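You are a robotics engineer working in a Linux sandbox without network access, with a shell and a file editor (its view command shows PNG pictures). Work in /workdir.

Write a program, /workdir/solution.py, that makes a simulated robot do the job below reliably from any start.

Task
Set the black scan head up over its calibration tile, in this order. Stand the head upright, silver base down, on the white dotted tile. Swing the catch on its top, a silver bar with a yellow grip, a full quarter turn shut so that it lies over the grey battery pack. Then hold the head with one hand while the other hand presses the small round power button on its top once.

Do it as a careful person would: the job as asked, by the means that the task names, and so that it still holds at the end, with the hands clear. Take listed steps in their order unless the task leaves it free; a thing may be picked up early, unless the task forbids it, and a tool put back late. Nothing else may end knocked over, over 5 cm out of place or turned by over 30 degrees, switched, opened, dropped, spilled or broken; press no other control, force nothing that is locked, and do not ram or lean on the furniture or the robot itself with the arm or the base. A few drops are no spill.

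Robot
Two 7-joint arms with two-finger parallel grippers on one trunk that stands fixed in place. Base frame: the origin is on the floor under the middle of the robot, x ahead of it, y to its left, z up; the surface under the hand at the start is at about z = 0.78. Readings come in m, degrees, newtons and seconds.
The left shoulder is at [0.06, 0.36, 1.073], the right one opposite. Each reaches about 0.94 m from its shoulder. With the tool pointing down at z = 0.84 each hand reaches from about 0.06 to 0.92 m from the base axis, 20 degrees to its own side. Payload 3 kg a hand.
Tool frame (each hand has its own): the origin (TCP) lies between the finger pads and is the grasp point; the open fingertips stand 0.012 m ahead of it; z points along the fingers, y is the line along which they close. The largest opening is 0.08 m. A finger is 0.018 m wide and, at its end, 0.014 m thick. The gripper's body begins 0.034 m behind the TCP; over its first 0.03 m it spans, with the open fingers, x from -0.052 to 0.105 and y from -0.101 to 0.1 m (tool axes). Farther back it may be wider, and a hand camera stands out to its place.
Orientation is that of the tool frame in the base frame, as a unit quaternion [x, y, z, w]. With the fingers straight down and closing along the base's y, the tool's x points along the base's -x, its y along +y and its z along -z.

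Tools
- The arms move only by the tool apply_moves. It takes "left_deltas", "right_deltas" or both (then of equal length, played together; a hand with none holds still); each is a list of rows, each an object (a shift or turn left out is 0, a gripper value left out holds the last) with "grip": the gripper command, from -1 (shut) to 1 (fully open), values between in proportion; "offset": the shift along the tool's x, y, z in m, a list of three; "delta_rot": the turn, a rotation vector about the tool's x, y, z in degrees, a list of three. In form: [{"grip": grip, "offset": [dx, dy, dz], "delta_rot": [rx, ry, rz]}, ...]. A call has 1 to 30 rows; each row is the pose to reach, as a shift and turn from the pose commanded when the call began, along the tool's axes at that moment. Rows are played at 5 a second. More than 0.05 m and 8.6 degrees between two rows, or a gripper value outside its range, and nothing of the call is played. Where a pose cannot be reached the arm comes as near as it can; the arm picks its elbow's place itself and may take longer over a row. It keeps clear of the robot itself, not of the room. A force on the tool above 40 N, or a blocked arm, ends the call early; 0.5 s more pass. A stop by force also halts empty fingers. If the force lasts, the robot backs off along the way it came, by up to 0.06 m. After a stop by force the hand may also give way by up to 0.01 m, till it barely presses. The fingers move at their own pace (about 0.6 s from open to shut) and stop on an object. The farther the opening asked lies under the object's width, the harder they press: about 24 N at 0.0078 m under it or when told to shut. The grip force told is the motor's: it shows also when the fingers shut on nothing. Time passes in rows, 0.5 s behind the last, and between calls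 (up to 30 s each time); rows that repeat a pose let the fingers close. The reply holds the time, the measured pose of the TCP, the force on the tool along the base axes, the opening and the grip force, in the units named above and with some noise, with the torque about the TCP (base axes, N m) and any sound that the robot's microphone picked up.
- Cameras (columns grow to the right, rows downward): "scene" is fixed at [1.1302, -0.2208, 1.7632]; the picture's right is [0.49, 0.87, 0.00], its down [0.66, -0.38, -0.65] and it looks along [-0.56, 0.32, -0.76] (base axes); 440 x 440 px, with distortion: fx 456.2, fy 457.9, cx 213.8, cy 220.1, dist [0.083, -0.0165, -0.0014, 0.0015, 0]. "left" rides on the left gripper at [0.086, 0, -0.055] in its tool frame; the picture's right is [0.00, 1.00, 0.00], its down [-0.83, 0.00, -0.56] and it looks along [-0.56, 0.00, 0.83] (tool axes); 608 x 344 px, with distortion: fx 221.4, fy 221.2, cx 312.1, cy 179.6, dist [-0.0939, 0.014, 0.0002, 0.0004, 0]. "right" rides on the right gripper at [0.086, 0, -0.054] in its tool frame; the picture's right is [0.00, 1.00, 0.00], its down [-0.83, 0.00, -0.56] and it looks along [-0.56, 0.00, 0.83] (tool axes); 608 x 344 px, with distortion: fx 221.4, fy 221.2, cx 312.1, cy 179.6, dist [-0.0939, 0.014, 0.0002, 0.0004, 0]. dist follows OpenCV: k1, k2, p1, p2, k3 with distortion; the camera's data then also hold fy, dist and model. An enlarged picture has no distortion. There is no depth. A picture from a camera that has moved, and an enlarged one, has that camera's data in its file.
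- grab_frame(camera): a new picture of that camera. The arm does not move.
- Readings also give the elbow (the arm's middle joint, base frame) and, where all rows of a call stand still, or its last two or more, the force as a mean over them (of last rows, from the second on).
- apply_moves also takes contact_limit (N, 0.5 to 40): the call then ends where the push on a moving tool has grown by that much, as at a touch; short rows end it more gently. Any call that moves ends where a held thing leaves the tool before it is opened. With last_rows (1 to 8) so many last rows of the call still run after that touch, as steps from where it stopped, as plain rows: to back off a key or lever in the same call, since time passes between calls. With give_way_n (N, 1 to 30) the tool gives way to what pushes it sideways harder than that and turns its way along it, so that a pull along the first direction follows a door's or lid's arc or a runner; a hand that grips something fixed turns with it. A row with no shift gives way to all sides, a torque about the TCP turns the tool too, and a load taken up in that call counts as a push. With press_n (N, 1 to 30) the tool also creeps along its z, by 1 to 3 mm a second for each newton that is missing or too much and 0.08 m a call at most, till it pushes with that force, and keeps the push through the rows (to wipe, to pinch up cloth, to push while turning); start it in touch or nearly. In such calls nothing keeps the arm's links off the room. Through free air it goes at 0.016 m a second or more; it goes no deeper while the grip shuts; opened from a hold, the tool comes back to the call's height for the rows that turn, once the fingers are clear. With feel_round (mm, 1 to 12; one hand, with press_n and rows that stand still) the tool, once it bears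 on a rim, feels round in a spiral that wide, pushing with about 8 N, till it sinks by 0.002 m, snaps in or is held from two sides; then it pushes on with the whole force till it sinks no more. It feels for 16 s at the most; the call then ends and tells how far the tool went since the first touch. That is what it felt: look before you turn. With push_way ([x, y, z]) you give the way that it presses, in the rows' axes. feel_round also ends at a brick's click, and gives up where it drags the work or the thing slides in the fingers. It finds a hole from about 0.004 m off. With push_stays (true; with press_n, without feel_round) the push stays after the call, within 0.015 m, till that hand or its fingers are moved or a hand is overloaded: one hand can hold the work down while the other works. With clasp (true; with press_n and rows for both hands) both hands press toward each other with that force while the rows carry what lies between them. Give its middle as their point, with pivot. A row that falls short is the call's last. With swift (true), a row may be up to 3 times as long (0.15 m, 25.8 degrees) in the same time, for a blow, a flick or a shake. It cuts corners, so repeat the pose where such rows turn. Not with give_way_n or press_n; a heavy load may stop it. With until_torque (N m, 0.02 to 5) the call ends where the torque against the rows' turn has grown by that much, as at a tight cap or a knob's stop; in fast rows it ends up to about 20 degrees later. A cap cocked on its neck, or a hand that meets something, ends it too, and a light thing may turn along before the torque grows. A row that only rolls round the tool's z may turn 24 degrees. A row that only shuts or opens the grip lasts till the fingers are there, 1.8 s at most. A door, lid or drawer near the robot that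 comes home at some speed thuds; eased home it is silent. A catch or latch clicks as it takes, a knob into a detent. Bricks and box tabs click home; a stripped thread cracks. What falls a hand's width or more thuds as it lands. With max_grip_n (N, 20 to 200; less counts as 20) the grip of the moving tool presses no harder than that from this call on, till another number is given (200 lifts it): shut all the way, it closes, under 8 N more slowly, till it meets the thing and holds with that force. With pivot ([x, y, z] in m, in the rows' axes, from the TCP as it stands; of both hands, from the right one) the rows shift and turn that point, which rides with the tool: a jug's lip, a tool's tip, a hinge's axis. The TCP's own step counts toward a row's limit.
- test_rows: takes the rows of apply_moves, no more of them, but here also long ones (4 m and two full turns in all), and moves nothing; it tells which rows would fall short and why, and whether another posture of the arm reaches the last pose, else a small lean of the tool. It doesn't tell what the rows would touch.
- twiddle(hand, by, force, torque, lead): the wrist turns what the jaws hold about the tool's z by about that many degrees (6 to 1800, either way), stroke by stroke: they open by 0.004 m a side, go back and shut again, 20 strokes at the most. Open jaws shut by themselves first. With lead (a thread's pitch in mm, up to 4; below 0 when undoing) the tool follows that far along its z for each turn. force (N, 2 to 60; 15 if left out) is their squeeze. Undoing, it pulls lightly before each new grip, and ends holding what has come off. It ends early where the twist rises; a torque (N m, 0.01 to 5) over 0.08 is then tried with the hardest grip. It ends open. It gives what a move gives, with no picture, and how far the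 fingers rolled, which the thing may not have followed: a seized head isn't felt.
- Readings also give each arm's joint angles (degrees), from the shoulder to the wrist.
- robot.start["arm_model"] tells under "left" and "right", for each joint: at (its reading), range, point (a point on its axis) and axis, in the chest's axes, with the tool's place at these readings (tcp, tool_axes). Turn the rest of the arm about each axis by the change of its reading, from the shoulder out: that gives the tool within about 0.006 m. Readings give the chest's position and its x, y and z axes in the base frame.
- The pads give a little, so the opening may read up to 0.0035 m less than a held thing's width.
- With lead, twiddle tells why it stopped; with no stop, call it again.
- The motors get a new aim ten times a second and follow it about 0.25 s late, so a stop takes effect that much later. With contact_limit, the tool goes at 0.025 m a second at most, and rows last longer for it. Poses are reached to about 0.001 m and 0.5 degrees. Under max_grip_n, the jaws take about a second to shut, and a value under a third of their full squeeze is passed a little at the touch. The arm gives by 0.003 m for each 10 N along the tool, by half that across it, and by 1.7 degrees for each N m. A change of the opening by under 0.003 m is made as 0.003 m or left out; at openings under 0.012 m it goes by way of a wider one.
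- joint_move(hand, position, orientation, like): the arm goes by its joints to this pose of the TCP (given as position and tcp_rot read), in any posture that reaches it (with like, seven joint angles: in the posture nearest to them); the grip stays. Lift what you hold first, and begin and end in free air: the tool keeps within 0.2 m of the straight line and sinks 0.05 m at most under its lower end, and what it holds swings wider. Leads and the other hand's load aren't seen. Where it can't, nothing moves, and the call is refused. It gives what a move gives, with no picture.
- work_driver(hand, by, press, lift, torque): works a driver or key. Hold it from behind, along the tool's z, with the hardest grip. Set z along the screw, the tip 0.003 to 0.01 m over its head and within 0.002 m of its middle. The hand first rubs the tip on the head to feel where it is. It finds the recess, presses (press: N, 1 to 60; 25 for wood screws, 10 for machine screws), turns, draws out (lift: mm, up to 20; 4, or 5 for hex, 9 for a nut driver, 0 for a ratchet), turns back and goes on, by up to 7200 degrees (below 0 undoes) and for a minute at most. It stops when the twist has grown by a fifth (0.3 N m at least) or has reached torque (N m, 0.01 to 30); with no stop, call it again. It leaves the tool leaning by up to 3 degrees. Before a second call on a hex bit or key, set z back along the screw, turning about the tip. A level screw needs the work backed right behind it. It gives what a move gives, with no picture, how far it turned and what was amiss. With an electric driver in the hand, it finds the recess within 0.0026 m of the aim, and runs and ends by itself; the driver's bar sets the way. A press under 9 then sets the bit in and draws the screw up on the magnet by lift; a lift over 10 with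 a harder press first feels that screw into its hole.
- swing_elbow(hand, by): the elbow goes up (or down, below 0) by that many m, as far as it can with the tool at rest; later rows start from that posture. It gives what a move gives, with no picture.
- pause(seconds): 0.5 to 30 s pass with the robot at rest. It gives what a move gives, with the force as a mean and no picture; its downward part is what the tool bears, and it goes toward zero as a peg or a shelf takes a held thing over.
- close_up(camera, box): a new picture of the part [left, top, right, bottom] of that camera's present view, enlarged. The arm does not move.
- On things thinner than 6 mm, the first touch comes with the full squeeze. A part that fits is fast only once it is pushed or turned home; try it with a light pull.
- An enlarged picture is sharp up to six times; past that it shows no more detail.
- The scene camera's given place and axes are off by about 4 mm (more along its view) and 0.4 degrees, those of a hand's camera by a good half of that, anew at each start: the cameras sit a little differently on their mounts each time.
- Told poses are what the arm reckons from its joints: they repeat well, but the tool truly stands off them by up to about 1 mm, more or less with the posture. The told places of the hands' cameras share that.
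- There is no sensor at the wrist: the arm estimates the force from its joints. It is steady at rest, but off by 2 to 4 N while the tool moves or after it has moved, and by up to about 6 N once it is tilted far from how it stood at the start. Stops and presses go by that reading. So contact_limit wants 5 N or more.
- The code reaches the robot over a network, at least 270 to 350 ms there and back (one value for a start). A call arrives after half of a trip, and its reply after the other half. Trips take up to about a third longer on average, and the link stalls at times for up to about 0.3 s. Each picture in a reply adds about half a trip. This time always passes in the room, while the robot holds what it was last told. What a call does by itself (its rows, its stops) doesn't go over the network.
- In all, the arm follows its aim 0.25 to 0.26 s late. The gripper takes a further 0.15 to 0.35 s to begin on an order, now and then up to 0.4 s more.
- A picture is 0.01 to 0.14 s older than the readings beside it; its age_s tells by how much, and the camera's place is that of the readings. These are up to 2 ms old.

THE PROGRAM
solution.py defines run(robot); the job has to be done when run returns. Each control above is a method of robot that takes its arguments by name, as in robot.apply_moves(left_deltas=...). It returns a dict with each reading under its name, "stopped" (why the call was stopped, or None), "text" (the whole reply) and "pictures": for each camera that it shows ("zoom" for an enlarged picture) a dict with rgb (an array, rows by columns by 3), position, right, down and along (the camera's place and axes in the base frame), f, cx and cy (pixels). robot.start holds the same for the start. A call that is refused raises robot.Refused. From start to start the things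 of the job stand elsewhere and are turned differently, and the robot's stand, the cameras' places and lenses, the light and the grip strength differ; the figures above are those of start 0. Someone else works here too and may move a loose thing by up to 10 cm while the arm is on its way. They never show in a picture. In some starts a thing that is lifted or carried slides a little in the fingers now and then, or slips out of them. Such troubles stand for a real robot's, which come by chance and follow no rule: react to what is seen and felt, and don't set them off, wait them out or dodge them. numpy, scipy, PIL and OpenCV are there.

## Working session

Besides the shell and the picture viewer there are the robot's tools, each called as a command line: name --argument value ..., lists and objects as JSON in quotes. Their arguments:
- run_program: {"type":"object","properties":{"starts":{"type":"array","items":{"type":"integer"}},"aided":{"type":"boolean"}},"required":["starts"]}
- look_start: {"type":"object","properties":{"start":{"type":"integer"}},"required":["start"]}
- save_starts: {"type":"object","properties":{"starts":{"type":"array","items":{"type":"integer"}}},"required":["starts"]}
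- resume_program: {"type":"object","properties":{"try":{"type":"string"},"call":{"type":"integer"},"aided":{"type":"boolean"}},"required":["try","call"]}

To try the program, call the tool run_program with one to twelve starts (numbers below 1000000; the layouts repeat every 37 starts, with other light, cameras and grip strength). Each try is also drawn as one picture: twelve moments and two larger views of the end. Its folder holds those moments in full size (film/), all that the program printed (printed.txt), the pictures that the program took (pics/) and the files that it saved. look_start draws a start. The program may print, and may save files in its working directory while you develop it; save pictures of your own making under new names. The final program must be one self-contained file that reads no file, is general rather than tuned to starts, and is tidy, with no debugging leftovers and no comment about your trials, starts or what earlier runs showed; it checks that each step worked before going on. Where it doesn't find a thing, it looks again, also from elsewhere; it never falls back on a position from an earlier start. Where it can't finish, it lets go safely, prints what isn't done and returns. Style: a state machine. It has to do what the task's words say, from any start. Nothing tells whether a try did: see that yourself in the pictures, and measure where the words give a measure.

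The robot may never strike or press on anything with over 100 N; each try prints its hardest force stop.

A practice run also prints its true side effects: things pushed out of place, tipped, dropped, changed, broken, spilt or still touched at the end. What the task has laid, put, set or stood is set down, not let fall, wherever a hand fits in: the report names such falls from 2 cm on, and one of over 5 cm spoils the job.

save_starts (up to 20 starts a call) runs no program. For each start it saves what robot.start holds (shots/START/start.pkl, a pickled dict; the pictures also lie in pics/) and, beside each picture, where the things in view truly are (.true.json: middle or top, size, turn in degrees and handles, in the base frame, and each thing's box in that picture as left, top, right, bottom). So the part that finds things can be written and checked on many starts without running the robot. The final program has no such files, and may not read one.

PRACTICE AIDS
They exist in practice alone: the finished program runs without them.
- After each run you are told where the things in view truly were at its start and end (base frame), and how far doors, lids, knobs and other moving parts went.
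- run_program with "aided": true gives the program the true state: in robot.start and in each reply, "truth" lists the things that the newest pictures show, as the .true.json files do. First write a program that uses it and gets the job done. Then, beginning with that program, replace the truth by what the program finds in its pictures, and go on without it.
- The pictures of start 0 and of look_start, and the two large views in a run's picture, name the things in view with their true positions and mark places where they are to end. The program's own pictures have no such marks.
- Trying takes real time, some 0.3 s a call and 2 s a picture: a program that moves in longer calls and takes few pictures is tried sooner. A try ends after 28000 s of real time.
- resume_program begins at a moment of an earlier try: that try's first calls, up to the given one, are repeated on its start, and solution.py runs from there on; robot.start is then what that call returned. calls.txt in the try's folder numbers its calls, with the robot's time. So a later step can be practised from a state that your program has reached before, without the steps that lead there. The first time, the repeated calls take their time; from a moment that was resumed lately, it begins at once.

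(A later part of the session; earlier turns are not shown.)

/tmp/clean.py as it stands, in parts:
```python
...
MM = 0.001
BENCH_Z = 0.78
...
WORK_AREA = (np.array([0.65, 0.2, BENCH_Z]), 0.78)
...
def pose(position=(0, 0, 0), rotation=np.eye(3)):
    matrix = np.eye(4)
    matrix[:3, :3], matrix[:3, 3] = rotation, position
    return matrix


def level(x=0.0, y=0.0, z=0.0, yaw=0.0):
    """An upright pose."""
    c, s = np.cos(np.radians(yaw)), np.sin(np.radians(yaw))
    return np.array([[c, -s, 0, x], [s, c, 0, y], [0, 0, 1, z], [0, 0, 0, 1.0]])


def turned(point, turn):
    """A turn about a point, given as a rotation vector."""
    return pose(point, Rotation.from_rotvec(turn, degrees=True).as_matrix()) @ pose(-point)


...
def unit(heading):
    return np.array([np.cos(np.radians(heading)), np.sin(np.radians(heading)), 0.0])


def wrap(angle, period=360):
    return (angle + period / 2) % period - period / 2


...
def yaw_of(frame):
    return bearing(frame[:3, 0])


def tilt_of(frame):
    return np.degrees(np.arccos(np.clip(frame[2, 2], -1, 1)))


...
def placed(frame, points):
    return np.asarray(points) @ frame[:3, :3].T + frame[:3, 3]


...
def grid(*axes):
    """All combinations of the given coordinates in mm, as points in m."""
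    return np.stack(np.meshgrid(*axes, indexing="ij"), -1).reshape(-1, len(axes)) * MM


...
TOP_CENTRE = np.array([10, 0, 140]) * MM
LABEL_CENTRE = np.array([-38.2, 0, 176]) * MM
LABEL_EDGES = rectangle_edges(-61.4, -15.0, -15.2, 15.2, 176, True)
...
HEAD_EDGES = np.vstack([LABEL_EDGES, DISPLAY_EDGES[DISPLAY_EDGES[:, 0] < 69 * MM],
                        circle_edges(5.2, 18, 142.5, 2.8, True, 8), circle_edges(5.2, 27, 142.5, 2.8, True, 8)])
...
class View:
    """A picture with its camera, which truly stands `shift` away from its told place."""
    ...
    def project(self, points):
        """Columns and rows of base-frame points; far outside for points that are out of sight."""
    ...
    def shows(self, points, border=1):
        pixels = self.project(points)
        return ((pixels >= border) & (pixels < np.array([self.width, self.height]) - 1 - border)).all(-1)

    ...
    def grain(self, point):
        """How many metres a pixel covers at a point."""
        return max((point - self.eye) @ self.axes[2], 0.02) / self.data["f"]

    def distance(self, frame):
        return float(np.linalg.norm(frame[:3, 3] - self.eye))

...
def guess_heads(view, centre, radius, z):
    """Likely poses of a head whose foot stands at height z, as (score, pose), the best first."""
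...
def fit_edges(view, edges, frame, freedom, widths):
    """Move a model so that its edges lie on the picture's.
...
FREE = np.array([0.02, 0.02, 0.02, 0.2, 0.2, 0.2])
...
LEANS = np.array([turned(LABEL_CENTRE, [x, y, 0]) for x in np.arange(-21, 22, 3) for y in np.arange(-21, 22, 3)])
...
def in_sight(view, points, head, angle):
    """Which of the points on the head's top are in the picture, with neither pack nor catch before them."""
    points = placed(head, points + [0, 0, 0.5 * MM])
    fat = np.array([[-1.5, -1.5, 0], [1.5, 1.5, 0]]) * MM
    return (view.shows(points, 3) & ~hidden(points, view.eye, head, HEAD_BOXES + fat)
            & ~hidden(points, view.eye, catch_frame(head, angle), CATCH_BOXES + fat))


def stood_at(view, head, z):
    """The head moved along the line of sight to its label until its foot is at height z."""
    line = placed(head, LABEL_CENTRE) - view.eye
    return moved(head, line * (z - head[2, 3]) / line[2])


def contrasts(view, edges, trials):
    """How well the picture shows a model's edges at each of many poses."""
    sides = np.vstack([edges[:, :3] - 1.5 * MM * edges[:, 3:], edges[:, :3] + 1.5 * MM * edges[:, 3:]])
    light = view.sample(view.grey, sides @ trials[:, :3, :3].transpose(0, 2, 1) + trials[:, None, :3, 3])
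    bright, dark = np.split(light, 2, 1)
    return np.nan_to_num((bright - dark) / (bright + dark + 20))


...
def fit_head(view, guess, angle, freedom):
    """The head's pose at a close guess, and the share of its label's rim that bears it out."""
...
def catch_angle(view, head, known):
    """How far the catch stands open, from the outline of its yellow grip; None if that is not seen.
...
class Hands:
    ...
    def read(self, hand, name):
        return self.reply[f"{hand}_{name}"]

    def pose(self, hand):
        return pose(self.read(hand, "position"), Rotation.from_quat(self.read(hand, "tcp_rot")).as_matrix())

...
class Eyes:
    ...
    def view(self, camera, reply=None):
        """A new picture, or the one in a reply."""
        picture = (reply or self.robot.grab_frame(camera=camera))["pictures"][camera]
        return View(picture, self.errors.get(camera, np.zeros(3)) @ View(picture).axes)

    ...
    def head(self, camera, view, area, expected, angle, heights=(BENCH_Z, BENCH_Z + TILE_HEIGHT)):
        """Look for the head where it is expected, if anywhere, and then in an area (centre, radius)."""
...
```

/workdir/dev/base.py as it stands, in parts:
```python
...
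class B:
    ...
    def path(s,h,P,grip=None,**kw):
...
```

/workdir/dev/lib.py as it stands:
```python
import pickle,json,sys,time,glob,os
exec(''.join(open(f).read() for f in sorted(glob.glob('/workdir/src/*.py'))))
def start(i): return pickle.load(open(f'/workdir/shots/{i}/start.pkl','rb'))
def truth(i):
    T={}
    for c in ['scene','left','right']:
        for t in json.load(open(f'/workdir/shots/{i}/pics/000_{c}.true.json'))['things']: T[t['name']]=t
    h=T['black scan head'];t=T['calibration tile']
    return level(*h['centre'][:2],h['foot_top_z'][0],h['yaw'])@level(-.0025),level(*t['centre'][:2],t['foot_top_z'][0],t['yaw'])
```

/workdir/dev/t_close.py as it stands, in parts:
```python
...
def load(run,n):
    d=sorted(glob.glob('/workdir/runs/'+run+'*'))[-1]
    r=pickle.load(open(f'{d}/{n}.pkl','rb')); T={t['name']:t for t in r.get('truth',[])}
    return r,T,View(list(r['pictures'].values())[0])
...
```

```bash
cd /workdir; cat > dev/t_lean0.py <<'E'
exec(open('dev/lib.py').read())
def true_head(T):
    h=T['black scan head']; c=T['pack catch lever']; z=np.array(c['axis'],float); z*=np.sign(z[2]); z/=np.linalg.norm(z)
    x=unit(h['yaw']); x[2]=-(x@z)/z[2]; x/=np.linalg.norm(x)
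    return pose(h['centre'],np.column_stack([x,np.cross(z,x),z]))@pose((-.0025,0,-.088))
out=[]
for d in sorted(glob.glob('runs/*')):
    seen=set()
    for f in sorted(glob.glob(d+'/p[0-9]*.pkl')):
        r=pickle.load(open(f,'rb'))
        T={t['name']:t for t in r.get('truth',[])}
        h=T.get('black scan head')
        if not(h and 5<h['tilt']<30 and 'pack catch lever' in T): continue
        H=true_head(T)
        low=placed(H,[30*MM*unit(a) for a in range(0,360,10)])[:,2].min()
        if low>.783: continue
        for cam,p in r['pictures'].items():
            v=View(p); L=placed(H,LABEL_CENTRE)
            if not v.shows(L,20) or v.distance(H)<.25: continue
            if cam=='zoom' and not v.shows(placed(H,HEAD_EDGES[:,:3])).all(): continue
            key=(cam,tuple(v.eye.round(2)),tuple(H[:3,3].round(2)))
            if key in seen: continue
            seen.add(key); out.append((f,cam,p,H,T['pack catch lever']['now']))
pickle.dump(out,open('/tmp/lean.pkl','wb'))
print(len(out))
import collections
print(collections.Counter(f.split('/')[1] for f,*_ in out))
E
python3 dev/t_lean0.py
cat > dev/t_lean.py <<'E'
exec(open('dev/lib.py').read())
from multiprocessing import Pool
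S=pickle.load(open('/tmp/lean.pkl','rb'))
class E(Eyes):
    def __init__(s): pass
    def closer(s,camera,view,point,radius): return view if view.shows(point,3) else None
def one(k):
    f,cam,p,H,a=S[k]; v=View(p); g=v.grain(placed(H,LABEL_CENTRE))
    if g>1.1*MM: 
        G=guess_heads(v,*WORK_AREA,BENCH_Z+.008)[:3]
        L=placed(H,LABEL_CENTRE); 
        r=[(round(float(s),2),int(np.linalg.norm(v.project(placed(q,LABEL_CENTRE))-v.project(L)))) for s,q in G]
        return '%s %s d%.2f coarse %s'%(f[5:],cam,v.distance(H),r)
    t=time.time(); r=E().head(cam,v,(H[:3,3],.15),None,a); t=time.time()-t
    if r is None: return '%s %s d%.2f tilt %.0f NONE %.1fs'%(f[5:],cam,v.distance(H),tilt_of(H),t)
    e=(placed(r.pose,TOP_CENTRE)-placed(H,TOP_CENTRE))*1e3; an=np.degrees(np.linalg.norm(Rotation.from_matrix(H[:3,:3].T@r.pose[:3,:3]).as_rotvec()))
    return '%s %s d%.2f tilt %.0f -> %.0f err %s %.0f %.1fs'%(f[5:],cam,v.distance(H),tilt_of(H),tilt_of(r.pose),e.round().astype(int),an,t)
if __name__=='__main__':
    R=Pool(4).map(one,range(len(S)))
    open('/tmp/lean.txt','w').write('\n'.join(R)+'\n')
    print('fine',sum('coarse' not in r for r in R),'none',sum('NONE' in r for r in R))
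E
nproc; time python3 dev/t_lean.py; grep -v coarse /tmp/lean.txt | awk '{print}' | sort -k3,3 | cut -c1-90
```

```text
1
Counter({'023_start72': 1})
2
fine 0 none 0
real	0m0.595s
user	0m0.697s
sys	0m0.069s
```

```bash
cd /workdir; python3 - <<'E'
exec(open('dev/lib.py').read())
r=pickle.load(open('runs/058_start8/p133.pkl','rb'))
for t in r['truth']: print(t)
r=pickle.load(open('runs/058_start8/p008.pkl','rb')) if os.path.exists('runs/058_start8/p008.pkl') else start(8)
for t in r.get('truth',[]): print(t)
E
```

```text
{'name': 'black scan head', 'centre': [0.715, 0.197, 0.878], 'size': [0.163, 0.108, 0.177], 'yaw': 51.0, 'tilt': 16, 'foot_top_z': [0.767, 0.989]}
{'name': 'calibration tile', 'centre': [0.772, 0.269, 0.788], 'size': [0.1, 0.1, 0.016], 'yaw': 28.0, 'tilt': 0, 'foot_top_z': [0.78, 0.796]}
{'name': 'pack catch lever', 'centre': [0.702, 0.178, 0.972], 'handles': [[0.694, 0.184, 0.976]], 'moves': 'turns', 'axis': [-0.24, -0.13, 0.96], 'pivot': [0.694, 0.187, 0.966], 'now': 90.0, 'shut_open': [0.0, 90.0]}
{'name': 'scan head power button', 'centre': [0.718, 0.239, 0.941], 'handles': [[0.717, 0.239, 0.942]], 'moves': 'slides', 'axis': [0.24, 0.13, -0.96], 'now': -0.0, 'shut_open': [0.0, 0.002]}
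{'name': 'battery pack', 'centre': [0.675, 0.16, 0.937], 'size': [0.065, 0.046, 0.034], 'yaw': 51.0, 'tilt': 16, 'foot_top_z': [0.91, 0.964]}
{'name': 'red thread cap', 'centre': [1.124, 0.233, 0.796], 'size': [0.019, 0.019, 0.02], 'yaw': -128.0, 'tilt': 0, 'foot_top_z': [0.786, 0.806]}
{'name': 'black scan head', 'centre': [0.641, 0.103, 0.868], 'size': [0.163, 0.108, 0.177], 'yaw': 19.0, 'tilt': 0, 'foot_top_z': [0.78, 0.957]}
{'name': 'calibration tile', 'centre': [0.771, 0.268, 0.788], 'size': [0.1, 0.1, 0.016], 'yaw': 28.0, 'tilt': 0, 'foot_top_z': [0.78, 0.796]}
{'name': 'pack catch lever', 'centre': [0.646, 0.092, 0.964], 'handles': [[0.643, 0.1, 0.969]], 'moves': 'turns', 'axis': [0.0, 0.0, 1.0], 'pivot': [0.642, 0.103, 0.959], 'now': 90.0, 'shut_open': [0.0, 90.0]}
{'name': 'scan head power button', 'centre': [0.68, 0.137, 0.923], 'handles': [[0.68, 0.137, 0.924]], 'moves': 'slides', 'axis': [0.0, 0.0, -1.0], 'now': -0.0, 'shut_open': [0.0, 0.002]}
{'name': 'battery pack', 'centre': [0.605, 0.09, 0.939], 'size': [0.065, 0.046, 0.034], 'yaw': 19.0, 'tilt': 0, 'foot_top_z': [0.922, 0.956]}
{'name': 'red thread cap', 'centre': [1.001, -0.125, 0.796], 'size': [0.019, 0.019, 0.02], 'yaw': -141.0, 'tilt': 0, 'foot_top_z': [0.786, 0.806]}
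```

```bash
cd /workdir; sed -i 's/low>.783/low>.788/' dev/t_lean0.py; python3 dev/t_lean0.py; sed -i 's/Pool(4)/Pool(2)/' dev/t_lean.py; time python3 dev/t_lean.py; grep -v coarse /tmp/lean.txt | sort -k3,3 | cut -c1-90
```

```text
163
Counter({'023_start81': 32, '055_start8': 29, '058_start8': 24, '058_start10': 20, '058_start19': 14, '055_start9': 11, '055_start19': 10, '055_start11': 7, '057_start9': 7, '024_start72': 2, '023_start72': 1, '056_start19': 1, '056_start8': 1, '056_start9': 1, '057_start10': 1, '057_start19': 1, '058_start9': 1})
fine 92 none 76
023_start81/p131.pkl left d0.26 tilt 17 NONE 0.3s
023_start81/p160.pkl left d0.26 tilt 16 NONE 0.7s
055_start11/p065.pkl right d0.26 tilt 13 NONE 0.3s
055_start19/p123.pkl left d0.26 tilt 11 -> 11 err [ 0  1 -3] 1 0.3s
055_start8/p306.pkl left d0.26 tilt 17 NONE 0.2s
055_start9/p152.pkl left d0.26 tilt 12 NONE 0.2s
057_start9/p092.pkl left d0.26 tilt 17 NONE 0.2s
058_start10/p165.pkl left d0.26 tilt 17 NONE 0.2s
058_start19/p163.pkl left d0.26 tilt 11 -> 19 err [ 9 -6 -5] 22 0.5s
058_start8/p142.pkl left d0.26 tilt 16 NONE 0.1s
024_start72/p004.pkl right d0.27 tilt 11 NONE 0.1s
024_start72/p005.pkl right d0.27 tilt 21 NONE 0.1s
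023_start81/p272.pkl left d0.31 tilt 16 NONE 0.3s
023_start81/p323.pkl left d0.31 tilt 17 NONE 0.3s
055_start19/p052.pkl left d0.31 tilt 11 NONE 0.3s
055_start8/p133.pkl left d0.31 tilt 17 NONE 0.4s
055_start8/p186.pkl left d0.31 tilt 17 -> 12 err [ 1  2 -3] 4 0.6s
055_start9/p055.pkl left d0.31 tilt 12 -> 11 err [1 1 0] 1 0.3s
058_start10/p095.pkl left d0.31 tilt 17 NONE 0.4s
058_start10/p156.pkl left d0.31 tilt 17 NONE 0.4s
058_start8/p133.pkl left d0.31 tilt 16 -> 12 err [ 0  3 -3] 4 0.3s
023_start81/p129.pkl left d0.32 tilt 17 NONE 0.4s
023_start81/p158.pkl left d0.32 tilt 16 NONE 0.3s
023_start81/p229.pkl left d0.32 tilt 16 NONE 0.3s
055_start11/p063.pkl right d0.32 tilt 13 -> 13 err [-1  0  1] 1 0.3s
055_start19/p121.pkl left d0.32 tilt 11 NONE 0.3s
055_start8/p304.pkl left d0.32 tilt 17 NONE 0.4s
055_start9/p150.pkl left d0.32 tilt 12 NONE 0.3s
057_start9/p090.pkl left d0.32 tilt 17 NONE 0.4s
058_start10/p163.pkl left d0.32 tilt 17 NONE 0.3s
058_start19/p052.pkl left d0.32 tilt 11 NONE 0.3s
058_start19/p092.pkl left d0.32 tilt 11 NONE 0.3s
058_start19/p161.pkl left d0.32 tilt 11 NONE 0.3s
058_start8/p140.pkl left d0.32 tilt 16 NONE 0.3s
023_start81/p080.pkl left d0.33 tilt 17 NONE 0.4s
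023_start81/p122.pkl left d0.33 tilt 17 NONE 0.3s
023_start81/p151.pkl left d0.33 tilt 16 -> 12 err [ 0 -4 -2] 4 0.3s
023_start81/p251.pkl left d0.33 tilt 16 -> 15 err [-1 -4  0] 1 0.4s
023_start81/p279.pkl left d0.33 tilt 16 NONE 0.5s
023_start81/p302.pkl left d0.33 tilt 17 NONE 0.5s
055_start11/p056.pkl right d0.33 tilt 13 -> 12 err [-1  0  0] 1 0.3s
057_start9/p074.pkl left d0.33 tilt 17 -> 16 err [1 1 0] 2 0.3s
055_start8/p297.pkl left d0.34 tilt 17 NONE 0.1s
023_start81/p092.pkl zoom d0.46 tilt 17 NONE 0.2s
023_start81/p263.pkl zoom d0.46 tilt 16 NONE 0.3s
023_start81/p314.pkl zoom d0.46 tilt 17 NONE 0.4s
055_start9/p045.pkl zoom d0.46 tilt 12 NONE 0.3s
055_start9/p066.pkl zoom d0.46 tilt 12 NONE 0.3s
058_start10/p046.pkl zoom d0.46 tilt 17 NONE 0.3s
058_start10/p107.pkl zoom d0.46 tilt 17 NONE 0.3s
055_start19/p044.pkl zoom d0.47 tilt 11 NONE 0.4s
055_start19/p063.pkl zoom d0.47 tilt 11 NONE 0.3s
055_start8/p051.pkl zoom d0.47 tilt 17 NONE 0.3s
055_start8/p145.pkl zoom d0.47 tilt 17 NONE 0.3s
055_start8/p198.pkl zoom d0.47 tilt 17 NONE 0.4s
058_start19/p043.pkl zoom d0.47 tilt 11 NONE 0.4s
058_start19/p063.pkl zoom d0.47 tilt 11 NONE 0.3s
058_start19/p103.pkl zoom d0.47 tilt 11 NONE 0.3s
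058_start8/p048.pkl zoom d0.47 tilt 16 NONE 0.3s
058_start10/p089.pkl zoom d0.57 tilt 17 -> 0 err [  4  -6 -11] 19 0.4s
055_start8/p089.pkl zoom d0.59 tilt 17 NONE 0.2s
058_start8/p088.pkl zoom d0.59 tilt 16 NONE 0.4s
058_start10/p068.pkl zoom d0.65 tilt 17 NONE 0.6s
023_start81/p108.pkl zoom d0.67 tilt 17 NONE 0.4s
023_start81/p207.pkl zoom d0.68 tilt 16 NONE 0.4s
055_start8/p071.pkl zoom d0.68 tilt 17 NONE 0.6s
058_start8/p069.pkl zoom d0.68 tilt 16 NONE 0.5s
055_start8/p110.pkl zoom d0.71 tilt 17 NONE 0.5s
058_start8/p109.pkl zoom d0.71 tilt 16 NONE 0.5s
023_start81/p116.pkl zoom d0.72 tilt 17 NONE 0.5s
055_start8/p094.pkl zoom d0.74 tilt 17 NONE 0.6s
058_start8/p092.pkl zoom d0.74 tilt 16 -> 0 err [-10  -7 -10] 16 0.5s
058_start10/p072.pkl zoom d0.75 tilt 17 NONE 0.1s
055_start8/p123.pkl zoom d0.78 tilt 17 NONE 0.3s
058_start8/p123.pkl zoom d0.78 tilt 16 NONE 0.7s
055_start8/p075.pkl zoom d0.83 tilt 17 NONE 0.2s
058_start8/p073.pkl zoom d0.83 tilt 16 NONE 0.3s
055_start11/p050.pkl zoom d0.86 tilt 13 -> 0 err [-12  -9   9] 15 0.3s
055_start19/p046.pkl zoom d0.87 tilt 11 NONE 0.4s
058_start19/p046.pkl zoom d0.87 tilt 11 NONE 0.4s
023_start81/p089.pkl zoom d0.89 tilt 17 NONE 0.1s
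023_start81/p266.pkl zoom d0.89 tilt 16 NONE 0.1s
058_start8/p127.pkl zoom d0.89 tilt 16 -> 0 err [-27 -29   6] 16 0.5s
055_start8/p127.pkl zoom d0.90 tilt 17 -> 0 err [  2  -2 -11] 17 0.4s
055_start9/p050.pkl zoom d0.90 tilt 12 -> 0 err [-10 -18   7] 13 0.3s
058_start10/p053.pkl zoom d0.92 tilt 17 NONE 0.5s
058_start10/p049.pkl zoom d0.93 tilt 17 NONE 0.1s
058_start8/p052.pkl zoom d1.01 tilt 16 NONE 0.4s
055_start8/p054.pkl zoom d1.02 tilt 17 NONE 0.4s
055_start8/p059.pkl zoom d1.07 tilt 17 NONE 0.7s
058_start8/p056.pkl zoom d1.07 tilt 16 NONE 0.6s
023_start81/p100.pkl zoom d1.89 tilt 17 NONE 0.1s
real	0m23.435s
user	0m41.730s
sys	0m3.176s
```

```bash
cd /workdir; cat > dev/t_lean1.py <<'E'
exec(open('dev/lib.py').read())
from multiprocessing import Pool
S=pickle.load(open('/tmp/lean.pkl','rb'))
def one(k):
    f,cam,p,H,a=S[k]; v=View(p); L=placed(H,LABEL_CENTRE)
    if cam=='zoom' or v.distance(H)>.7: return None
    G=guess_heads(v,H[:3,3],.15 if v.distance(H)<.4 else .6,BENCH_Z+.008)[:3]
    r=[(round(float(s),2),int(1e3*v.grain(L)*np.linalg.norm(v.project(placed(q,LABEL_CENTRE))-v.project(L))),int(wrap(yaw_of(q)-yaw_of(H)))) for s,q in G]
    vis=in_sight(v,HEAD_EDGES[:,:3],H,a)
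    h,share=fit_head(v,H,a,FREE)
    return '%s %s d%.2f t%.0f lab z%.3f %s vis %d truthfit %.2f catch %s'%(f[5:],cam,v.distance(H),tilt_of(H),L[2]-BENCH_Z-.176,r,vis.sum(),share,catch_angle(v,h,a))
if __name__=='__main__':
    print('\n'.join(sorted([r for r in Pool(2).map(one,range(len(S))) if r],key=lambda r:r.split()[2])))
E
python3 dev/t_lean1.py
```

```text
023_start81/p131.pkl left d0.26 t17 lab z-0.004 [(0.48, 50, -23), (0.4, 122, -11), (0.4, 122, -11)] vis 128 truthfit 0.85 catch 74.0
023_start81/p160.pkl left d0.26 t16 lab z-0.004 [(0.49, 5, 0), (0.47, 50, -24), (0.4, 137, -72)] vis 128 truthfit 1.00 catch 90.0
055_start11/p065.pkl right d0.26 t13 lab z0.016 [(0.45, 45, 34), (0.44, 10, 5), (0.4, 5625, 83)] vis 126 truthfit 1.00 catch 90.0
055_start19/p123.pkl left d0.26 t11 lab z-0.002 [(0.68, 7, 1), (0.4, 142, -65), (0.4, 143, -65)] vis 130 truthfit 1.00 catch 84.0
055_start8/p306.pkl left d0.26 t17 lab z-0.004 [(0.4, 135, -43), (0.4, 136, -43), (0.4, 136, -43)] vis 129 truthfit 1.00 catch 84.0
055_start9/p152.pkl left d0.26 t12 lab z-0.002 [(0.59, 144, -142), (0.59, 146, -148), (0.59, 146, -148)] vis 129 truthfit 1.00 catch 90.0
057_start9/p092.pkl left d0.26 t17 lab z-0.005 [(0.52, 128, -113), (0.51, 129, -113), (0.48, 129, -119)] vis 128 truthfit 1.00 catch 90.0
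058_start10/p165.pkl left d0.26 t17 lab z-0.005 [(0.4, 124, -9), (0.4, 124, -9), (0.4, 124, -9)] vis 128 truthfit 1.00 catch 90.0
058_start19/p163.pkl left d0.26 t11 lab z-0.002 [(0.69, 3, 1), (0.4, 131, -65), (0.4, 146, -65)] vis 130 truthfit 1.00 catch 88.0
058_start8/p142.pkl left d0.26 t16 lab z-0.004 [(0.39, 4, 177), (0.38, 53, 21), (0.36, 92, 93)] vis 131 truthfit 1.00 catch 90.0
024_start72/p004.pkl right d0.27 t11 lab z0.005 [(0.44, 81, -74), (0.38, 50, 28), (0.32, 50, -38)] vis 124 truthfit 1.00 catch 84.0
024_start72/p005.pkl right d0.27 t21 lab z0.005 [(0.43, 48, -38), (0.39, 83, -74), (0.37, 9, -8)] vis 119 truthfit 1.00 catch 84.0
023_start81/p272.pkl left d0.31 t16 lab z-0.004 [(0.56, 3, 1), (0.34, 192, 43), (0.31, 142, -137)] vis 152 truthfit 1.00 catch 84.0
023_start81/p323.pkl left d0.31 t17 lab z-0.004 [(0.61, 4, 1), (0.4, 233, -59), (0.4, 234, -59)] vis 152 truthfit 1.00 catch 88.0
055_start19/p052.pkl left d0.31 t11 lab z-0.002 [(0.62, 6, 1), (0.37, 82, -59), (0.33, 147, -143)] vis 152 truthfit 1.00 catch 90.0
055_start8/p133.pkl left d0.31 t17 lab z-0.004 [(0.61, 12, -1), (0.42, 58, 89), (0.31, 177, 65)] vis 139 truthfit 1.00 catch 90.0
055_start8/p186.pkl left d0.31 t17 lab z-0.004 [(0.68, 8, -1), (0.4, 58, 89), (0.32, 179, 53)] vis 152 truthfit 1.00 catch 90.0
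055_start9/p055.pkl left d0.31 t12 lab z-0.002 [(0.66, 8, 2), (0.42, 203, 86), (0.37, 196, -4)] vis 152 truthfit 1.00 catch 90.0
058_start10/p095.pkl left d0.31 t17 lab z-0.005 [(0.56, 8, -3), (0.44, 57, -33), (0.37, 128, -69)] vis 138 truthfit 1.00 catch 90.0
058_start10/p156.pkl left d0.31 t17 lab z-0.005 [(0.54, 8, -3), (0.42, 57, -33), (0.36, 129, -69)] vis 138 truthfit 1.00 catch 90.0
058_start8/p133.pkl left d0.31 t16 lab z-0.004 [(0.65, 8, -3), (0.37, 35, 3), (0.36, 58, 87)] vis 152 truthfit 1.00 catch 90.0
023_start81/p129.pkl left d0.32 t17 lab z-0.004 [(0.71, 3, 1), (0.45, 145, 151), (0.3, 153, -173)] vis 152 truthfit 1.00 catch 90.0
023_start81/p158.pkl left d0.32 t16 lab z-0.004 [(0.7, 1, 0), (0.43, 146, 150), (0.28, 182, 60)] vis 152 truthfit 1.00 catch 90.0
023_start81/p229.pkl left d0.32 t16 lab z-0.005 [(0.76, 2, 0), (0.43, 146, 150), (0.28, 73, 156)] vis 152 truthfit 1.00 catch 90.0
055_start11/p063.pkl right d0.32 t13 lab z0.016 [(0.86, 5, 5), (0.57, 11, 5), (0.56, 156, 161)] vis 152 truthfit 1.00 catch 90.0
055_start19/p121.pkl left d0.32 t11 lab z-0.002 [(0.83, 2, 1), (0.31, 100, 7), (0.3, 97, 97)] vis 152 truthfit 1.00 catch 90.0
055_start8/p304.pkl left d0.32 t17 lab z-0.004 [(0.7, 4, -1), (0.4, 160, 149), (0.39, 169, 59)] vis 152 truthfit 1.00 catch 90.0
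055_start9/p150.pkl left d0.32 t12 lab z-0.002 [(0.73, 4, -4), (0.38, 142, 152), (0.32, 59, 32)] vis 152 truthfit 1.00 catch 90.0
057_start9/p090.pkl left d0.32 t17 lab z-0.005 [(0.68, 2, -5), (0.45, 207, -137), (0.38, 132, 103)] vis 152 truthfit 1.00 catch 90.0
058_start10/p163.pkl left d0.32 t17 lab z-0.005 [(0.7, 4, -3), (0.42, 142, 153), (0.39, 67, -21)] vis 152 truthfit 1.00 catch 90.0
058_start19/p052.pkl left d0.32 t11 lab z-0.002 [(0.71, 3, 1), (0.33, 84, -59), (0.3, 196, 43)] vis 152 truthfit 1.00 catch 90.0
058_start19/p092.pkl left d0.32 t11 lab z-0.002 [(0.66, 9, 1), (0.32, 152, -143), (0.29, 84, -65)] vis 152 truthfit 1.00 catch 90.0
058_start19/p161.pkl left d0.32 t11 lab z-0.002 [(0.72, 4, 1), (0.3, 97, 91), (0.29, 103, 7)] vis 152 truthfit 1.00 catch 90.0
058_start8/p140.pkl left d0.32 t16 lab z-0.004 [(0.77, 4, -3), (0.38, 45, 3), (0.36, 173, 57)] vis 152 truthfit 1.00 catch 90.0
023_start81/p080.pkl left d0.33 t17 lab z-0.004 [(0.62, 2, 1), (0.39, 104, 55), (0.34, 198, 79)] vis 137 truthfit 1.00 catch 90.0
023_start81/p122.pkl left d0.33 t17 lab z-0.004 [(0.67, 4, 1), (0.38, 217, 31), (0.3, 88, -53)] vis 152 truthfit 1.00 catch 90.0
023_start81/p151.pkl left d0.33 t16 lab z-0.004 [(0.71, 4, 0), (0.36, 63, -42), (0.35, 105, 54)] vis 137 truthfit 0.77 catch 74.0
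023_start81/p251.pkl left d0.33 t16 lab z-0.004 [(0.69, 2, 1), (0.45, 40, 31), (0.38, 58, -35)] vis 139 truthfit 0.75 catch 62.0
023_start81/p279.pkl left d0.33 t16 lab z-0.004 [(0.76, 3, 1), (0.48, 141, 151), (0.32, 83, 85)] vis 152 truthfit 0.83 catch 68.0
023_start81/p302.pkl left d0.33 t17 lab z-0.004 [(0.62, 0, 1), (0.45, 38, 25), (0.39, 58, -35)] vis 138 truthfit 1.00 catch 90.0
055_start11/p056.pkl right d0.33 t13 lab z0.016 [(0.89, 6, 5), (0.48, 137, -151), (0.4, 113, 83)] vis 138 truthfit 1.00 catch 90.0
057_start9/p074.pkl left d0.33 t17 lab z-0.005 [(0.58, 5, 1), (0.48, 53, 31), (0.44, 134, 163)] vis 123 truthfit 0.00 catch 90.0
055_start8/p297.pkl left d0.34 t17 lab z-0.004 [(0.36, 2, -1), (0.36, 117, 89), (0.32, 104, 95)] vis 121 truthfit 1.00 catch 90.0
023_start81/p083.pkl left d0.46 t17 lab z-0.004 [(0.68, 3, -5), (0.48, 406, -89), (0.42, 366, -155)] vis 152 truthfit 1.00 catch 90.0
023_start81/p254.pkl left d0.46 t16 lab z-0.004 [(0.76, 1, -5), (0.45, 435, -77), (0.43, 392, 121)] vis 152 truthfit 1.00 catch 90.0
023_start81/p305.pkl left d0.46 t17 lab z-0.004 [(0.66, 2, -5), (0.45, 433, -83), (0.43, 386, -143)] vis 152 truthfit 1.00 catch 88.0
055_start9/p036.pkl left d0.46 t12 lab z-0.002 [(0.7, 8, 2), (0.49, 396, -94), (0.49, 151, -172)] vis 152 truthfit 1.00 catch 90.0
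055_start9/p058.pkl left d0.46 t12 lab z-0.002 [(0.81, 2, -4), (0.48, 401, -94), (0.46, 358, -160)] vis 152 truthfit 1.00 catch 86.0
057_start9/p077.pkl left d0.46 t17 lab z-0.005 [(0.71, 7, -5), (0.51, 443, -107), (0.49, 397, -179)] vis 142 truthfit 1.00 catch 90.0
058_start10/p037.pkl left d0.46 t17 lab z-0.005 [(0.71, 9, -3), (0.51, 370, -87), (0.45, 329, -159)] vis 141 truthfit 1.00 catch 88.0
058_start10/p098.pkl left d0.46 t17 lab z-0.005 [(0.6, 9, -3), (0.49, 387, -93), (0.43, 335, -153)] vis 152 truthfit 1.00 catch 84.0
055_start19/p035.pkl left d0.47 t11 lab z-0.002 [(0.66, 8, -5), (0.49, 409, -89), (0.48, 372, -155)] vis 152 truthfit 1.00 catch 86.0
055_start19/p055.pkl left d0.47 t11 lab z-0.002 [(0.82, 4, -5), (0.45, 419, -83), (0.45, 386, 55)] vis 152 truthfit 1.00 catch 86.0
055_start8/p041.pkl left d0.47 t17 lab z-0.004 [(0.66, 4, -7), (0.48, 396, -61), (0.45, 346, 167)] vis 152 truthfit 1.00 catch 88.0
055_start8/p136.pkl left d0.47 t17 lab z-0.004 [(0.68, 6, -7), (0.41, 59, 17), (0.4, 348, -133)] vis 152 truthfit 1.00 catch 88.0
055_start8/p189.pkl left d0.47 t17 lab z-0.004 [(0.71, 6, -7), (0.41, 350, 23), (0.4, 101, 17)] vis 152 truthfit 1.00 catch 86.0
058_start19/p035.pkl left d0.47 t11 lab z-0.002 [(0.65, 8, -5), (0.49, 413, -77), (0.46, 376, -155)] vis 152 truthfit 1.00 catch 90.0
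058_start19/p055.pkl left d0.47 t11 lab z-0.002 [(0.77, 4, -5), (0.46, 419, -83), (0.44, 385, 55)] vis 152 truthfit 1.00 catch 86.0
058_start19/p095.pkl left d0.47 t11 lab z-0.002 [(0.81, 4, -5), (0.47, 377, -149), (0.46, 418, -83)] vis 152 truthfit 1.00 catch 88.0
058_start8/p039.pkl left d0.47 t16 lab z-0.004 [(0.67, 6, -9), (0.48, 406, -69), (0.47, 344, -141)] vis 152 truthfit 1.00 catch 88.0
055_start11/p042.pkl right d0.48 t13 lab z0.016 [(0.9, 6, -1), (0.48, 344, -7), (0.48, 351, 11)] vis 144 truthfit 1.00 catch 90.0
058_start10/p080.pkl left d0.57 t17 lab z-0.005 [(0.65, 5, -9), (0.48, 144, -15), (0.4, 291, -147)] vis 145 truthfit 1.00 catch 90.0
055_start8/p080.pkl left d0.59 t17 lab z-0.004 [(0.74, 6, -7), (0.48, 159, 11), (0.48, 258, 29)] vis 152 truthfit 1.00 catch 80.0
058_start8/p079.pkl left d0.59 t16 lab z-0.004 [(0.7, 8, -9), (0.48, 106, 3), (0.48, 249, 15)] vis 152 truthfit 1.00 catch 84.0
058_start10/p059.pkl left d0.65 t17 lab z-0.005 [(0.73, 4, -21), (0.47, 571, -159), (0.45, 581, 15)] vis 152 truthfit 1.00 catch 90.0
023_start81/p104.pkl left d0.67 t17 lab z-0.004 [(0.82, 4, -17), (0.45, 587, 31), (0.45, 228, -23)] vis 151 truthfit 1.00 catch 90.0
058_start10/p081.pkl right d0.67 t17 lab z-0.005 [(0.44, 461, 147), (0.41, 8, -3), (0.39, 243, 141)] vis 112 truthfit 1.00 catch 84.0
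058_start10/p143.pkl right d0.67 t17 lab z-0.005 [(0.44, 461, 147), (0.41, 8, -3), (0.37, 50, 27)] vis 112 truthfit 1.00 catch 84.0
023_start81/p203.pkl left d0.68 t16 lab z-0.005 [(0.87, 5, -18), (0.46, 229, -24), (0.44, 245, -24)] vis 151 truthfit 1.00 catch 90.0
055_start8/p062.pkl left d0.68 t17 lab z-0.004 [(0.84, 5, -13), (0.5, 253, -109), (0.46, 183, 5)] vis 142 truthfit 1.00 catch 90.0
058_start8/p060.pkl left d0.68 t16 lab z-0.004 [(0.87, 7, -15), (0.46, 190, -3), (0.46, 514, 15)] vis 145 truthfit 1.00 catch 90.0
```

```bash
cd /workdir; cat > dev/t_lean2.py <<'E'
exec(open('dev/lib.py').read())
from multiprocessing import Pool
S=pickle.load(open('/tmp/lean.pkl','rb'))
WIDE=np.array([level(*(LABEL_CENTRE + [x, y, 0]), turn / MM) @ pose(-LABEL_CENTRE) for x,y,turn in grid(np.arange(-12,13,2),np.arange(-12,13,2),np.arange(-9,10,3))])
L6=np.array([turned(LABEL_CENTRE,[x,y,0]) for x in range(-18,19,6) for y in range(-18,19,6) if np.hypot(x,y)<22])
def upr(g): return level(*placed(g,LABEL_CENTRE),yaw_of(g))@pose(-LABEL_CENTRE)
def A(view,guess,angle):
    g=upr(guess)
    trials=np.vstack([stood_at(view,g@l,BENCH_Z+.01)@WIDE for l in L6])
    c=np.concatenate([contrasts(view,HEAD_EDGES[::3],trials[i:i+20000]).mean(1) for i in range(0,len(trials),20000)])
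    h=trials[c.argmax()]
    h=fit_head(view,h,angle,FREE)[0]
    return fit_head(view,h,angle,FREE)
def B(view,guess,angle):
    g=stood_at(view,upr(guess),BENCH_Z)
    trials=g@WIDE; h=trials[contrasts(view,LABEL_EDGES,trials).mean(1).argmax()]
    h=fit_edges(view,LABEL_EDGES,h,FREE,(4*MM,2*MM))[0]
    g=upr(h)
    trials=np.vstack([stood_at(view,g@l,BENCH_Z+.01)@np.array([turned(LABEL_CENTRE,[0,0,z]) for z in (-4,-2,0,2,4)]) for l in LEANS])
    h=trials[contrasts(view,HEAD_EDGES,trials).mean(1).argmax()]
    h=fit_head(view,h,angle,FREE)[0]
    return fit_head(view,h,angle,FREE)
def one(k):
    f,cam,p,H,a=S[k]; v=View(p); L=placed(H,LABEL_CENTRE)
    if v.grain(L)>1.1*MM: return None
    G=[q for s,q in guess_heads(v,H[:3,3],.15,BENCH_Z+.008)[:3] if 1e3*v.grain(L)*np.linalg.norm(v.project(placed(q,LABEL_CENTRE))-v.project(L))<15 and abs(wrap(yaw_of(q)-yaw_of(H)))<30]
    g=G[0] if G else H@level(.004,-.005,.003,3)
    s='%s %s d%.2f t%.0f %s'%(f[5:],cam,v.distance(H),tilt_of(H),'G' if G else 'E'); ok=[]
    for F in (A,B):
        t=time.time(); h,share=F(v,g,a); t=time.time()-t
        e=np.linalg.norm(placed(h,TOP_CENTRE)-placed(H,TOP_CENTRE))*1e3; an=np.degrees(np.linalg.norm(Rotation.from_matrix(H[:3,:3].T@h[:3,:3]).as_rotvec()))
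        s+=' | sh%.2f e%.0f a%.0f %.1fs'%(share,e,an,t); ok.append(share>.85 and an<4)
    return s,ok
if __name__=='__main__':
    R=[r for r in Pool(2).map(one,range(len(S))) if r]
    print('\n'.join(sorted([r[0] for r in R if not all(r[1])],key=lambda r:r.split()[2])))
    print(len(R),np.sum([r[1] for r in R],0))
E
python3 dev/t_lean2.py
```

```text
055_start11/p065.pkl right d0.26 t13 G | sh1.00 e1 a1 0.5s | sh0.61 e12 a20 0.1s
055_start9/p152.pkl left d0.26 t12 E | sh0.85 e4 a6 0.5s | sh1.00 e2 a0 0.1s
058_start10/p165.pkl left d0.26 t17 E | sh0.94 e3 a7 0.4s | sh0.81 e7 a1 0.1s
058_start8/p142.pkl left d0.26 t16 E | sh0.89 e3 a8 0.4s | sh1.00 e3 a1 0.1s
024_start72/p005.pkl right d0.27 t21 G | sh0.93 e16 a29 0.5s | sh0.92 e16 a29 0.1s
055_start8/p133.pkl left d0.31 t17 G | sh1.00 e3 a0 0.5s | sh0.62 e7 a14 0.1s
055_start8/p186.pkl left d0.31 t17 G | sh1.00 e3 a0 0.6s | sh0.74 e10 a13 0.1s
058_start10/p095.pkl left d0.31 t17 G | sh1.00 e3 a0 0.6s | sh0.75 e9 a10 0.1s
058_start10/p156.pkl left d0.31 t17 G | sh1.00 e3 a0 0.5s | sh0.76 e10 a10 0.1s
023_start81/p129.pkl left d0.32 t17 G | sh1.00 e3 a1 0.8s | sh0.75 e4 a10 0.1s
023_start81/p158.pkl left d0.32 t16 G | sh1.00 e3 a1 0.6s | sh0.75 e3 a10 0.1s
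023_start81/p229.pkl left d0.32 t16 G | sh1.00 e3 a0 0.5s | sh0.74 e3 a10 0.1s
055_start19/p121.pkl left d0.32 t11 G | sh1.00 e3 a0 0.4s | sh0.76 e3 a10 0.1s
055_start8/p304.pkl left d0.32 t17 G | sh1.00 e3 a0 0.6s | sh0.78 e3 a10 0.1s
058_start10/p163.pkl left d0.32 t17 G | sh1.00 e4 a0 0.5s | sh0.68 e4 a11 0.1s
058_start8/p140.pkl left d0.32 t16 G | sh1.00 e3 a1 0.4s | sh0.81 e3 a10 0.1s
023_start81/p080.pkl left d0.33 t17 G | sh1.00 e4 a1 0.7s | sh0.59 e18 a27 0.1s
023_start81/p251.pkl left d0.33 t16 G | sh0.85 e8 a12 0.6s | sh1.00 e4 a0 0.1s
023_start81/p279.pkl left d0.33 t16 G | sh1.00 e4 a0 0.4s | sh0.78 e4 a10 0.1s
057_start9/p074.pkl left d0.33 t17 G | sh0.00 e3 a6 0.5s | sh0.00 e2 a8 0.1s
023_start81/p092.pkl zoom d0.46 t17 G | sh1.00 e4 a2 0.5s | sh0.83 e10 a14 0.1s
023_start81/p263.pkl zoom d0.46 t16 G | sh1.00 e4 a1 0.4s | sh0.85 e6 a11 0.1s
023_start81/p314.pkl zoom d0.46 t17 G | sh1.00 e3 a0 0.5s | sh0.85 e5 a10 0.1s
055_start9/p045.pkl zoom d0.46 t12 G | sh1.00 e1 a1 0.5s | sh0.79 e5 a13 0.1s
058_start10/p046.pkl zoom d0.46 t17 G | sh1.00 e4 a0 0.6s | sh0.75 e7 a12 0.1s
058_start10/p107.pkl zoom d0.46 t17 G | sh1.00 e4 a0 0.5s | sh0.83 e6 a10 0.1s
055_start19/p044.pkl zoom d0.47 t11 G | sh1.00 e3 a0 0.5s | sh0.83 e7 a12 0.1s
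055_start8/p051.pkl zoom d0.47 t17 G | sh0.96 e3 a12 0.7s | sh0.96 e3 a12 0.1s
058_start10/p089.pkl zoom d0.57 t17 G | sh1.00 e4 a0 0.5s | sh0.85 e11 a13 0.1s
058_start10/p068.pkl zoom d0.65 t17 G | sh0.83 e2 a13 0.8s | sh0.74 e8 a18 0.1s
023_start81/p108.pkl zoom d0.67 t17 G | sh1.00 e4 a0 0.5s | sh0.75 e11 a28 0.1s
023_start81/p207.pkl zoom d0.68 t16 G | sh0.89 e1 a14 0.5s | sh0.74 e10 a27 0.1s
058_start8/p069.pkl zoom d0.68 t16 G | sh0.86 e2 a13 0.5s | sh1.00 e5 a2 0.1s
055_start8/p110.pkl zoom d0.71 t17 G | sh0.86 e5 a11 0.5s | sh0.81 e8 a20 0.1s
058_start8/p109.pkl zoom d0.71 t16 G | sh1.00 e4 a2 0.5s | sh0.81 e5 a16 0.1s
023_start81/p116.pkl zoom d0.72 t17 G | sh1.00 e3 a1 0.5s | sh0.78 e8 a3 0.1s
055_start8/p094.pkl zoom d0.74 t17 G | sh1.00 e5 a0 0.5s | sh0.79 e3 a7 0.1s
058_start8/p092.pkl zoom d0.74 t16 G | sh1.00 e6 a2 0.5s | sh0.82 e6 a5 0.1s
058_start10/p072.pkl zoom d0.75 t17 G | sh0.79 e47 a31 0.5s | sh0.65 e29 a26 0.1s
055_start8/p123.pkl zoom d0.78 t17 E | sh0.43 e16 a4 0.5s | sh0.57 e2 a10 0.1s
058_start8/p123.pkl zoom d0.78 t16 E | sh0.50 e5 a1 0.4s | sh0.44 e43 a7 0.1s
055_start8/p075.pkl zoom d0.83 t17 E | sh0.01 e18 a11 0.4s | sh0.03 e14 a27 0.1s
058_start8/p073.pkl zoom d0.83 t16 E | sh0.00 e35 a30 0.4s | sh0.03 e28 a36 0.1s
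055_start11/p050.pkl zoom d0.86 t13 G | sh1.00 e6 a1 0.5s | sh0.71 e5 a6 0.1s
055_start19/p046.pkl zoom d0.87 t11 G | sh1.00 e4 a0 0.4s | sh0.75 e5 a5 0.1s
058_start19/p046.pkl zoom d0.87 t11 G | sh1.00 e4 a0 0.6s | sh0.75 e4 a5 0.1s
023_start81/p089.pkl zoom d0.89 t17 E | sh1.00 e4 a1 0.4s | sh0.85 e6 a6 0.1s
023_start81/p266.pkl zoom d0.89 t16 E | sh1.00 e6 a0 0.5s | sh0.76 e4 a3 0.1s
058_start8/p127.pkl zoom d0.89 t16 G | sh1.00 e13 a1 0.4s | sh0.79 e20 a24 0.1s
055_start8/p127.pkl zoom d0.90 t17 G | sh0.76 e36 a32 0.5s | sh0.67 e32 a33 0.1s
055_start9/p050.pkl zoom d0.90 t12 G | sh1.00 e1 a1 0.4s | sh0.75 e8 a4 0.1s
058_start10/p053.pkl zoom d0.92 t17 G | sh0.00 e13 a1 0.7s | sh0.87 e16 a12 0.1s
058_start10/p049.pkl zoom d0.93 t17 E | sh1.00 e9 a0 0.7s | sh0.74 e6 a6 0.1s
058_start8/p052.pkl zoom d1.01 t16 G | sh1.00 e13 a2 0.4s | sh0.82 e10 a4 0.1s
055_start8/p054.pkl zoom d1.02 t17 G | sh1.00 e10 a1 0.5s | sh0.81 e4 a6 0.1s
055_start8/p059.pkl zoom d1.07 t17 G | sh0.82 e17 a26 0.5s | sh0.85 e14 a24 0.1s
058_start8/p056.pkl zoom d1.07 t16 G | sh1.00 e10 a2 0.4s | sh0.90 e8 a14 0.1s
023_start81/p100.pkl zoom d1.89 t17 E | sh0.10 e21 a28 0.5s | sh0.19 e13 a32 0.1s
92 [72 38]
```

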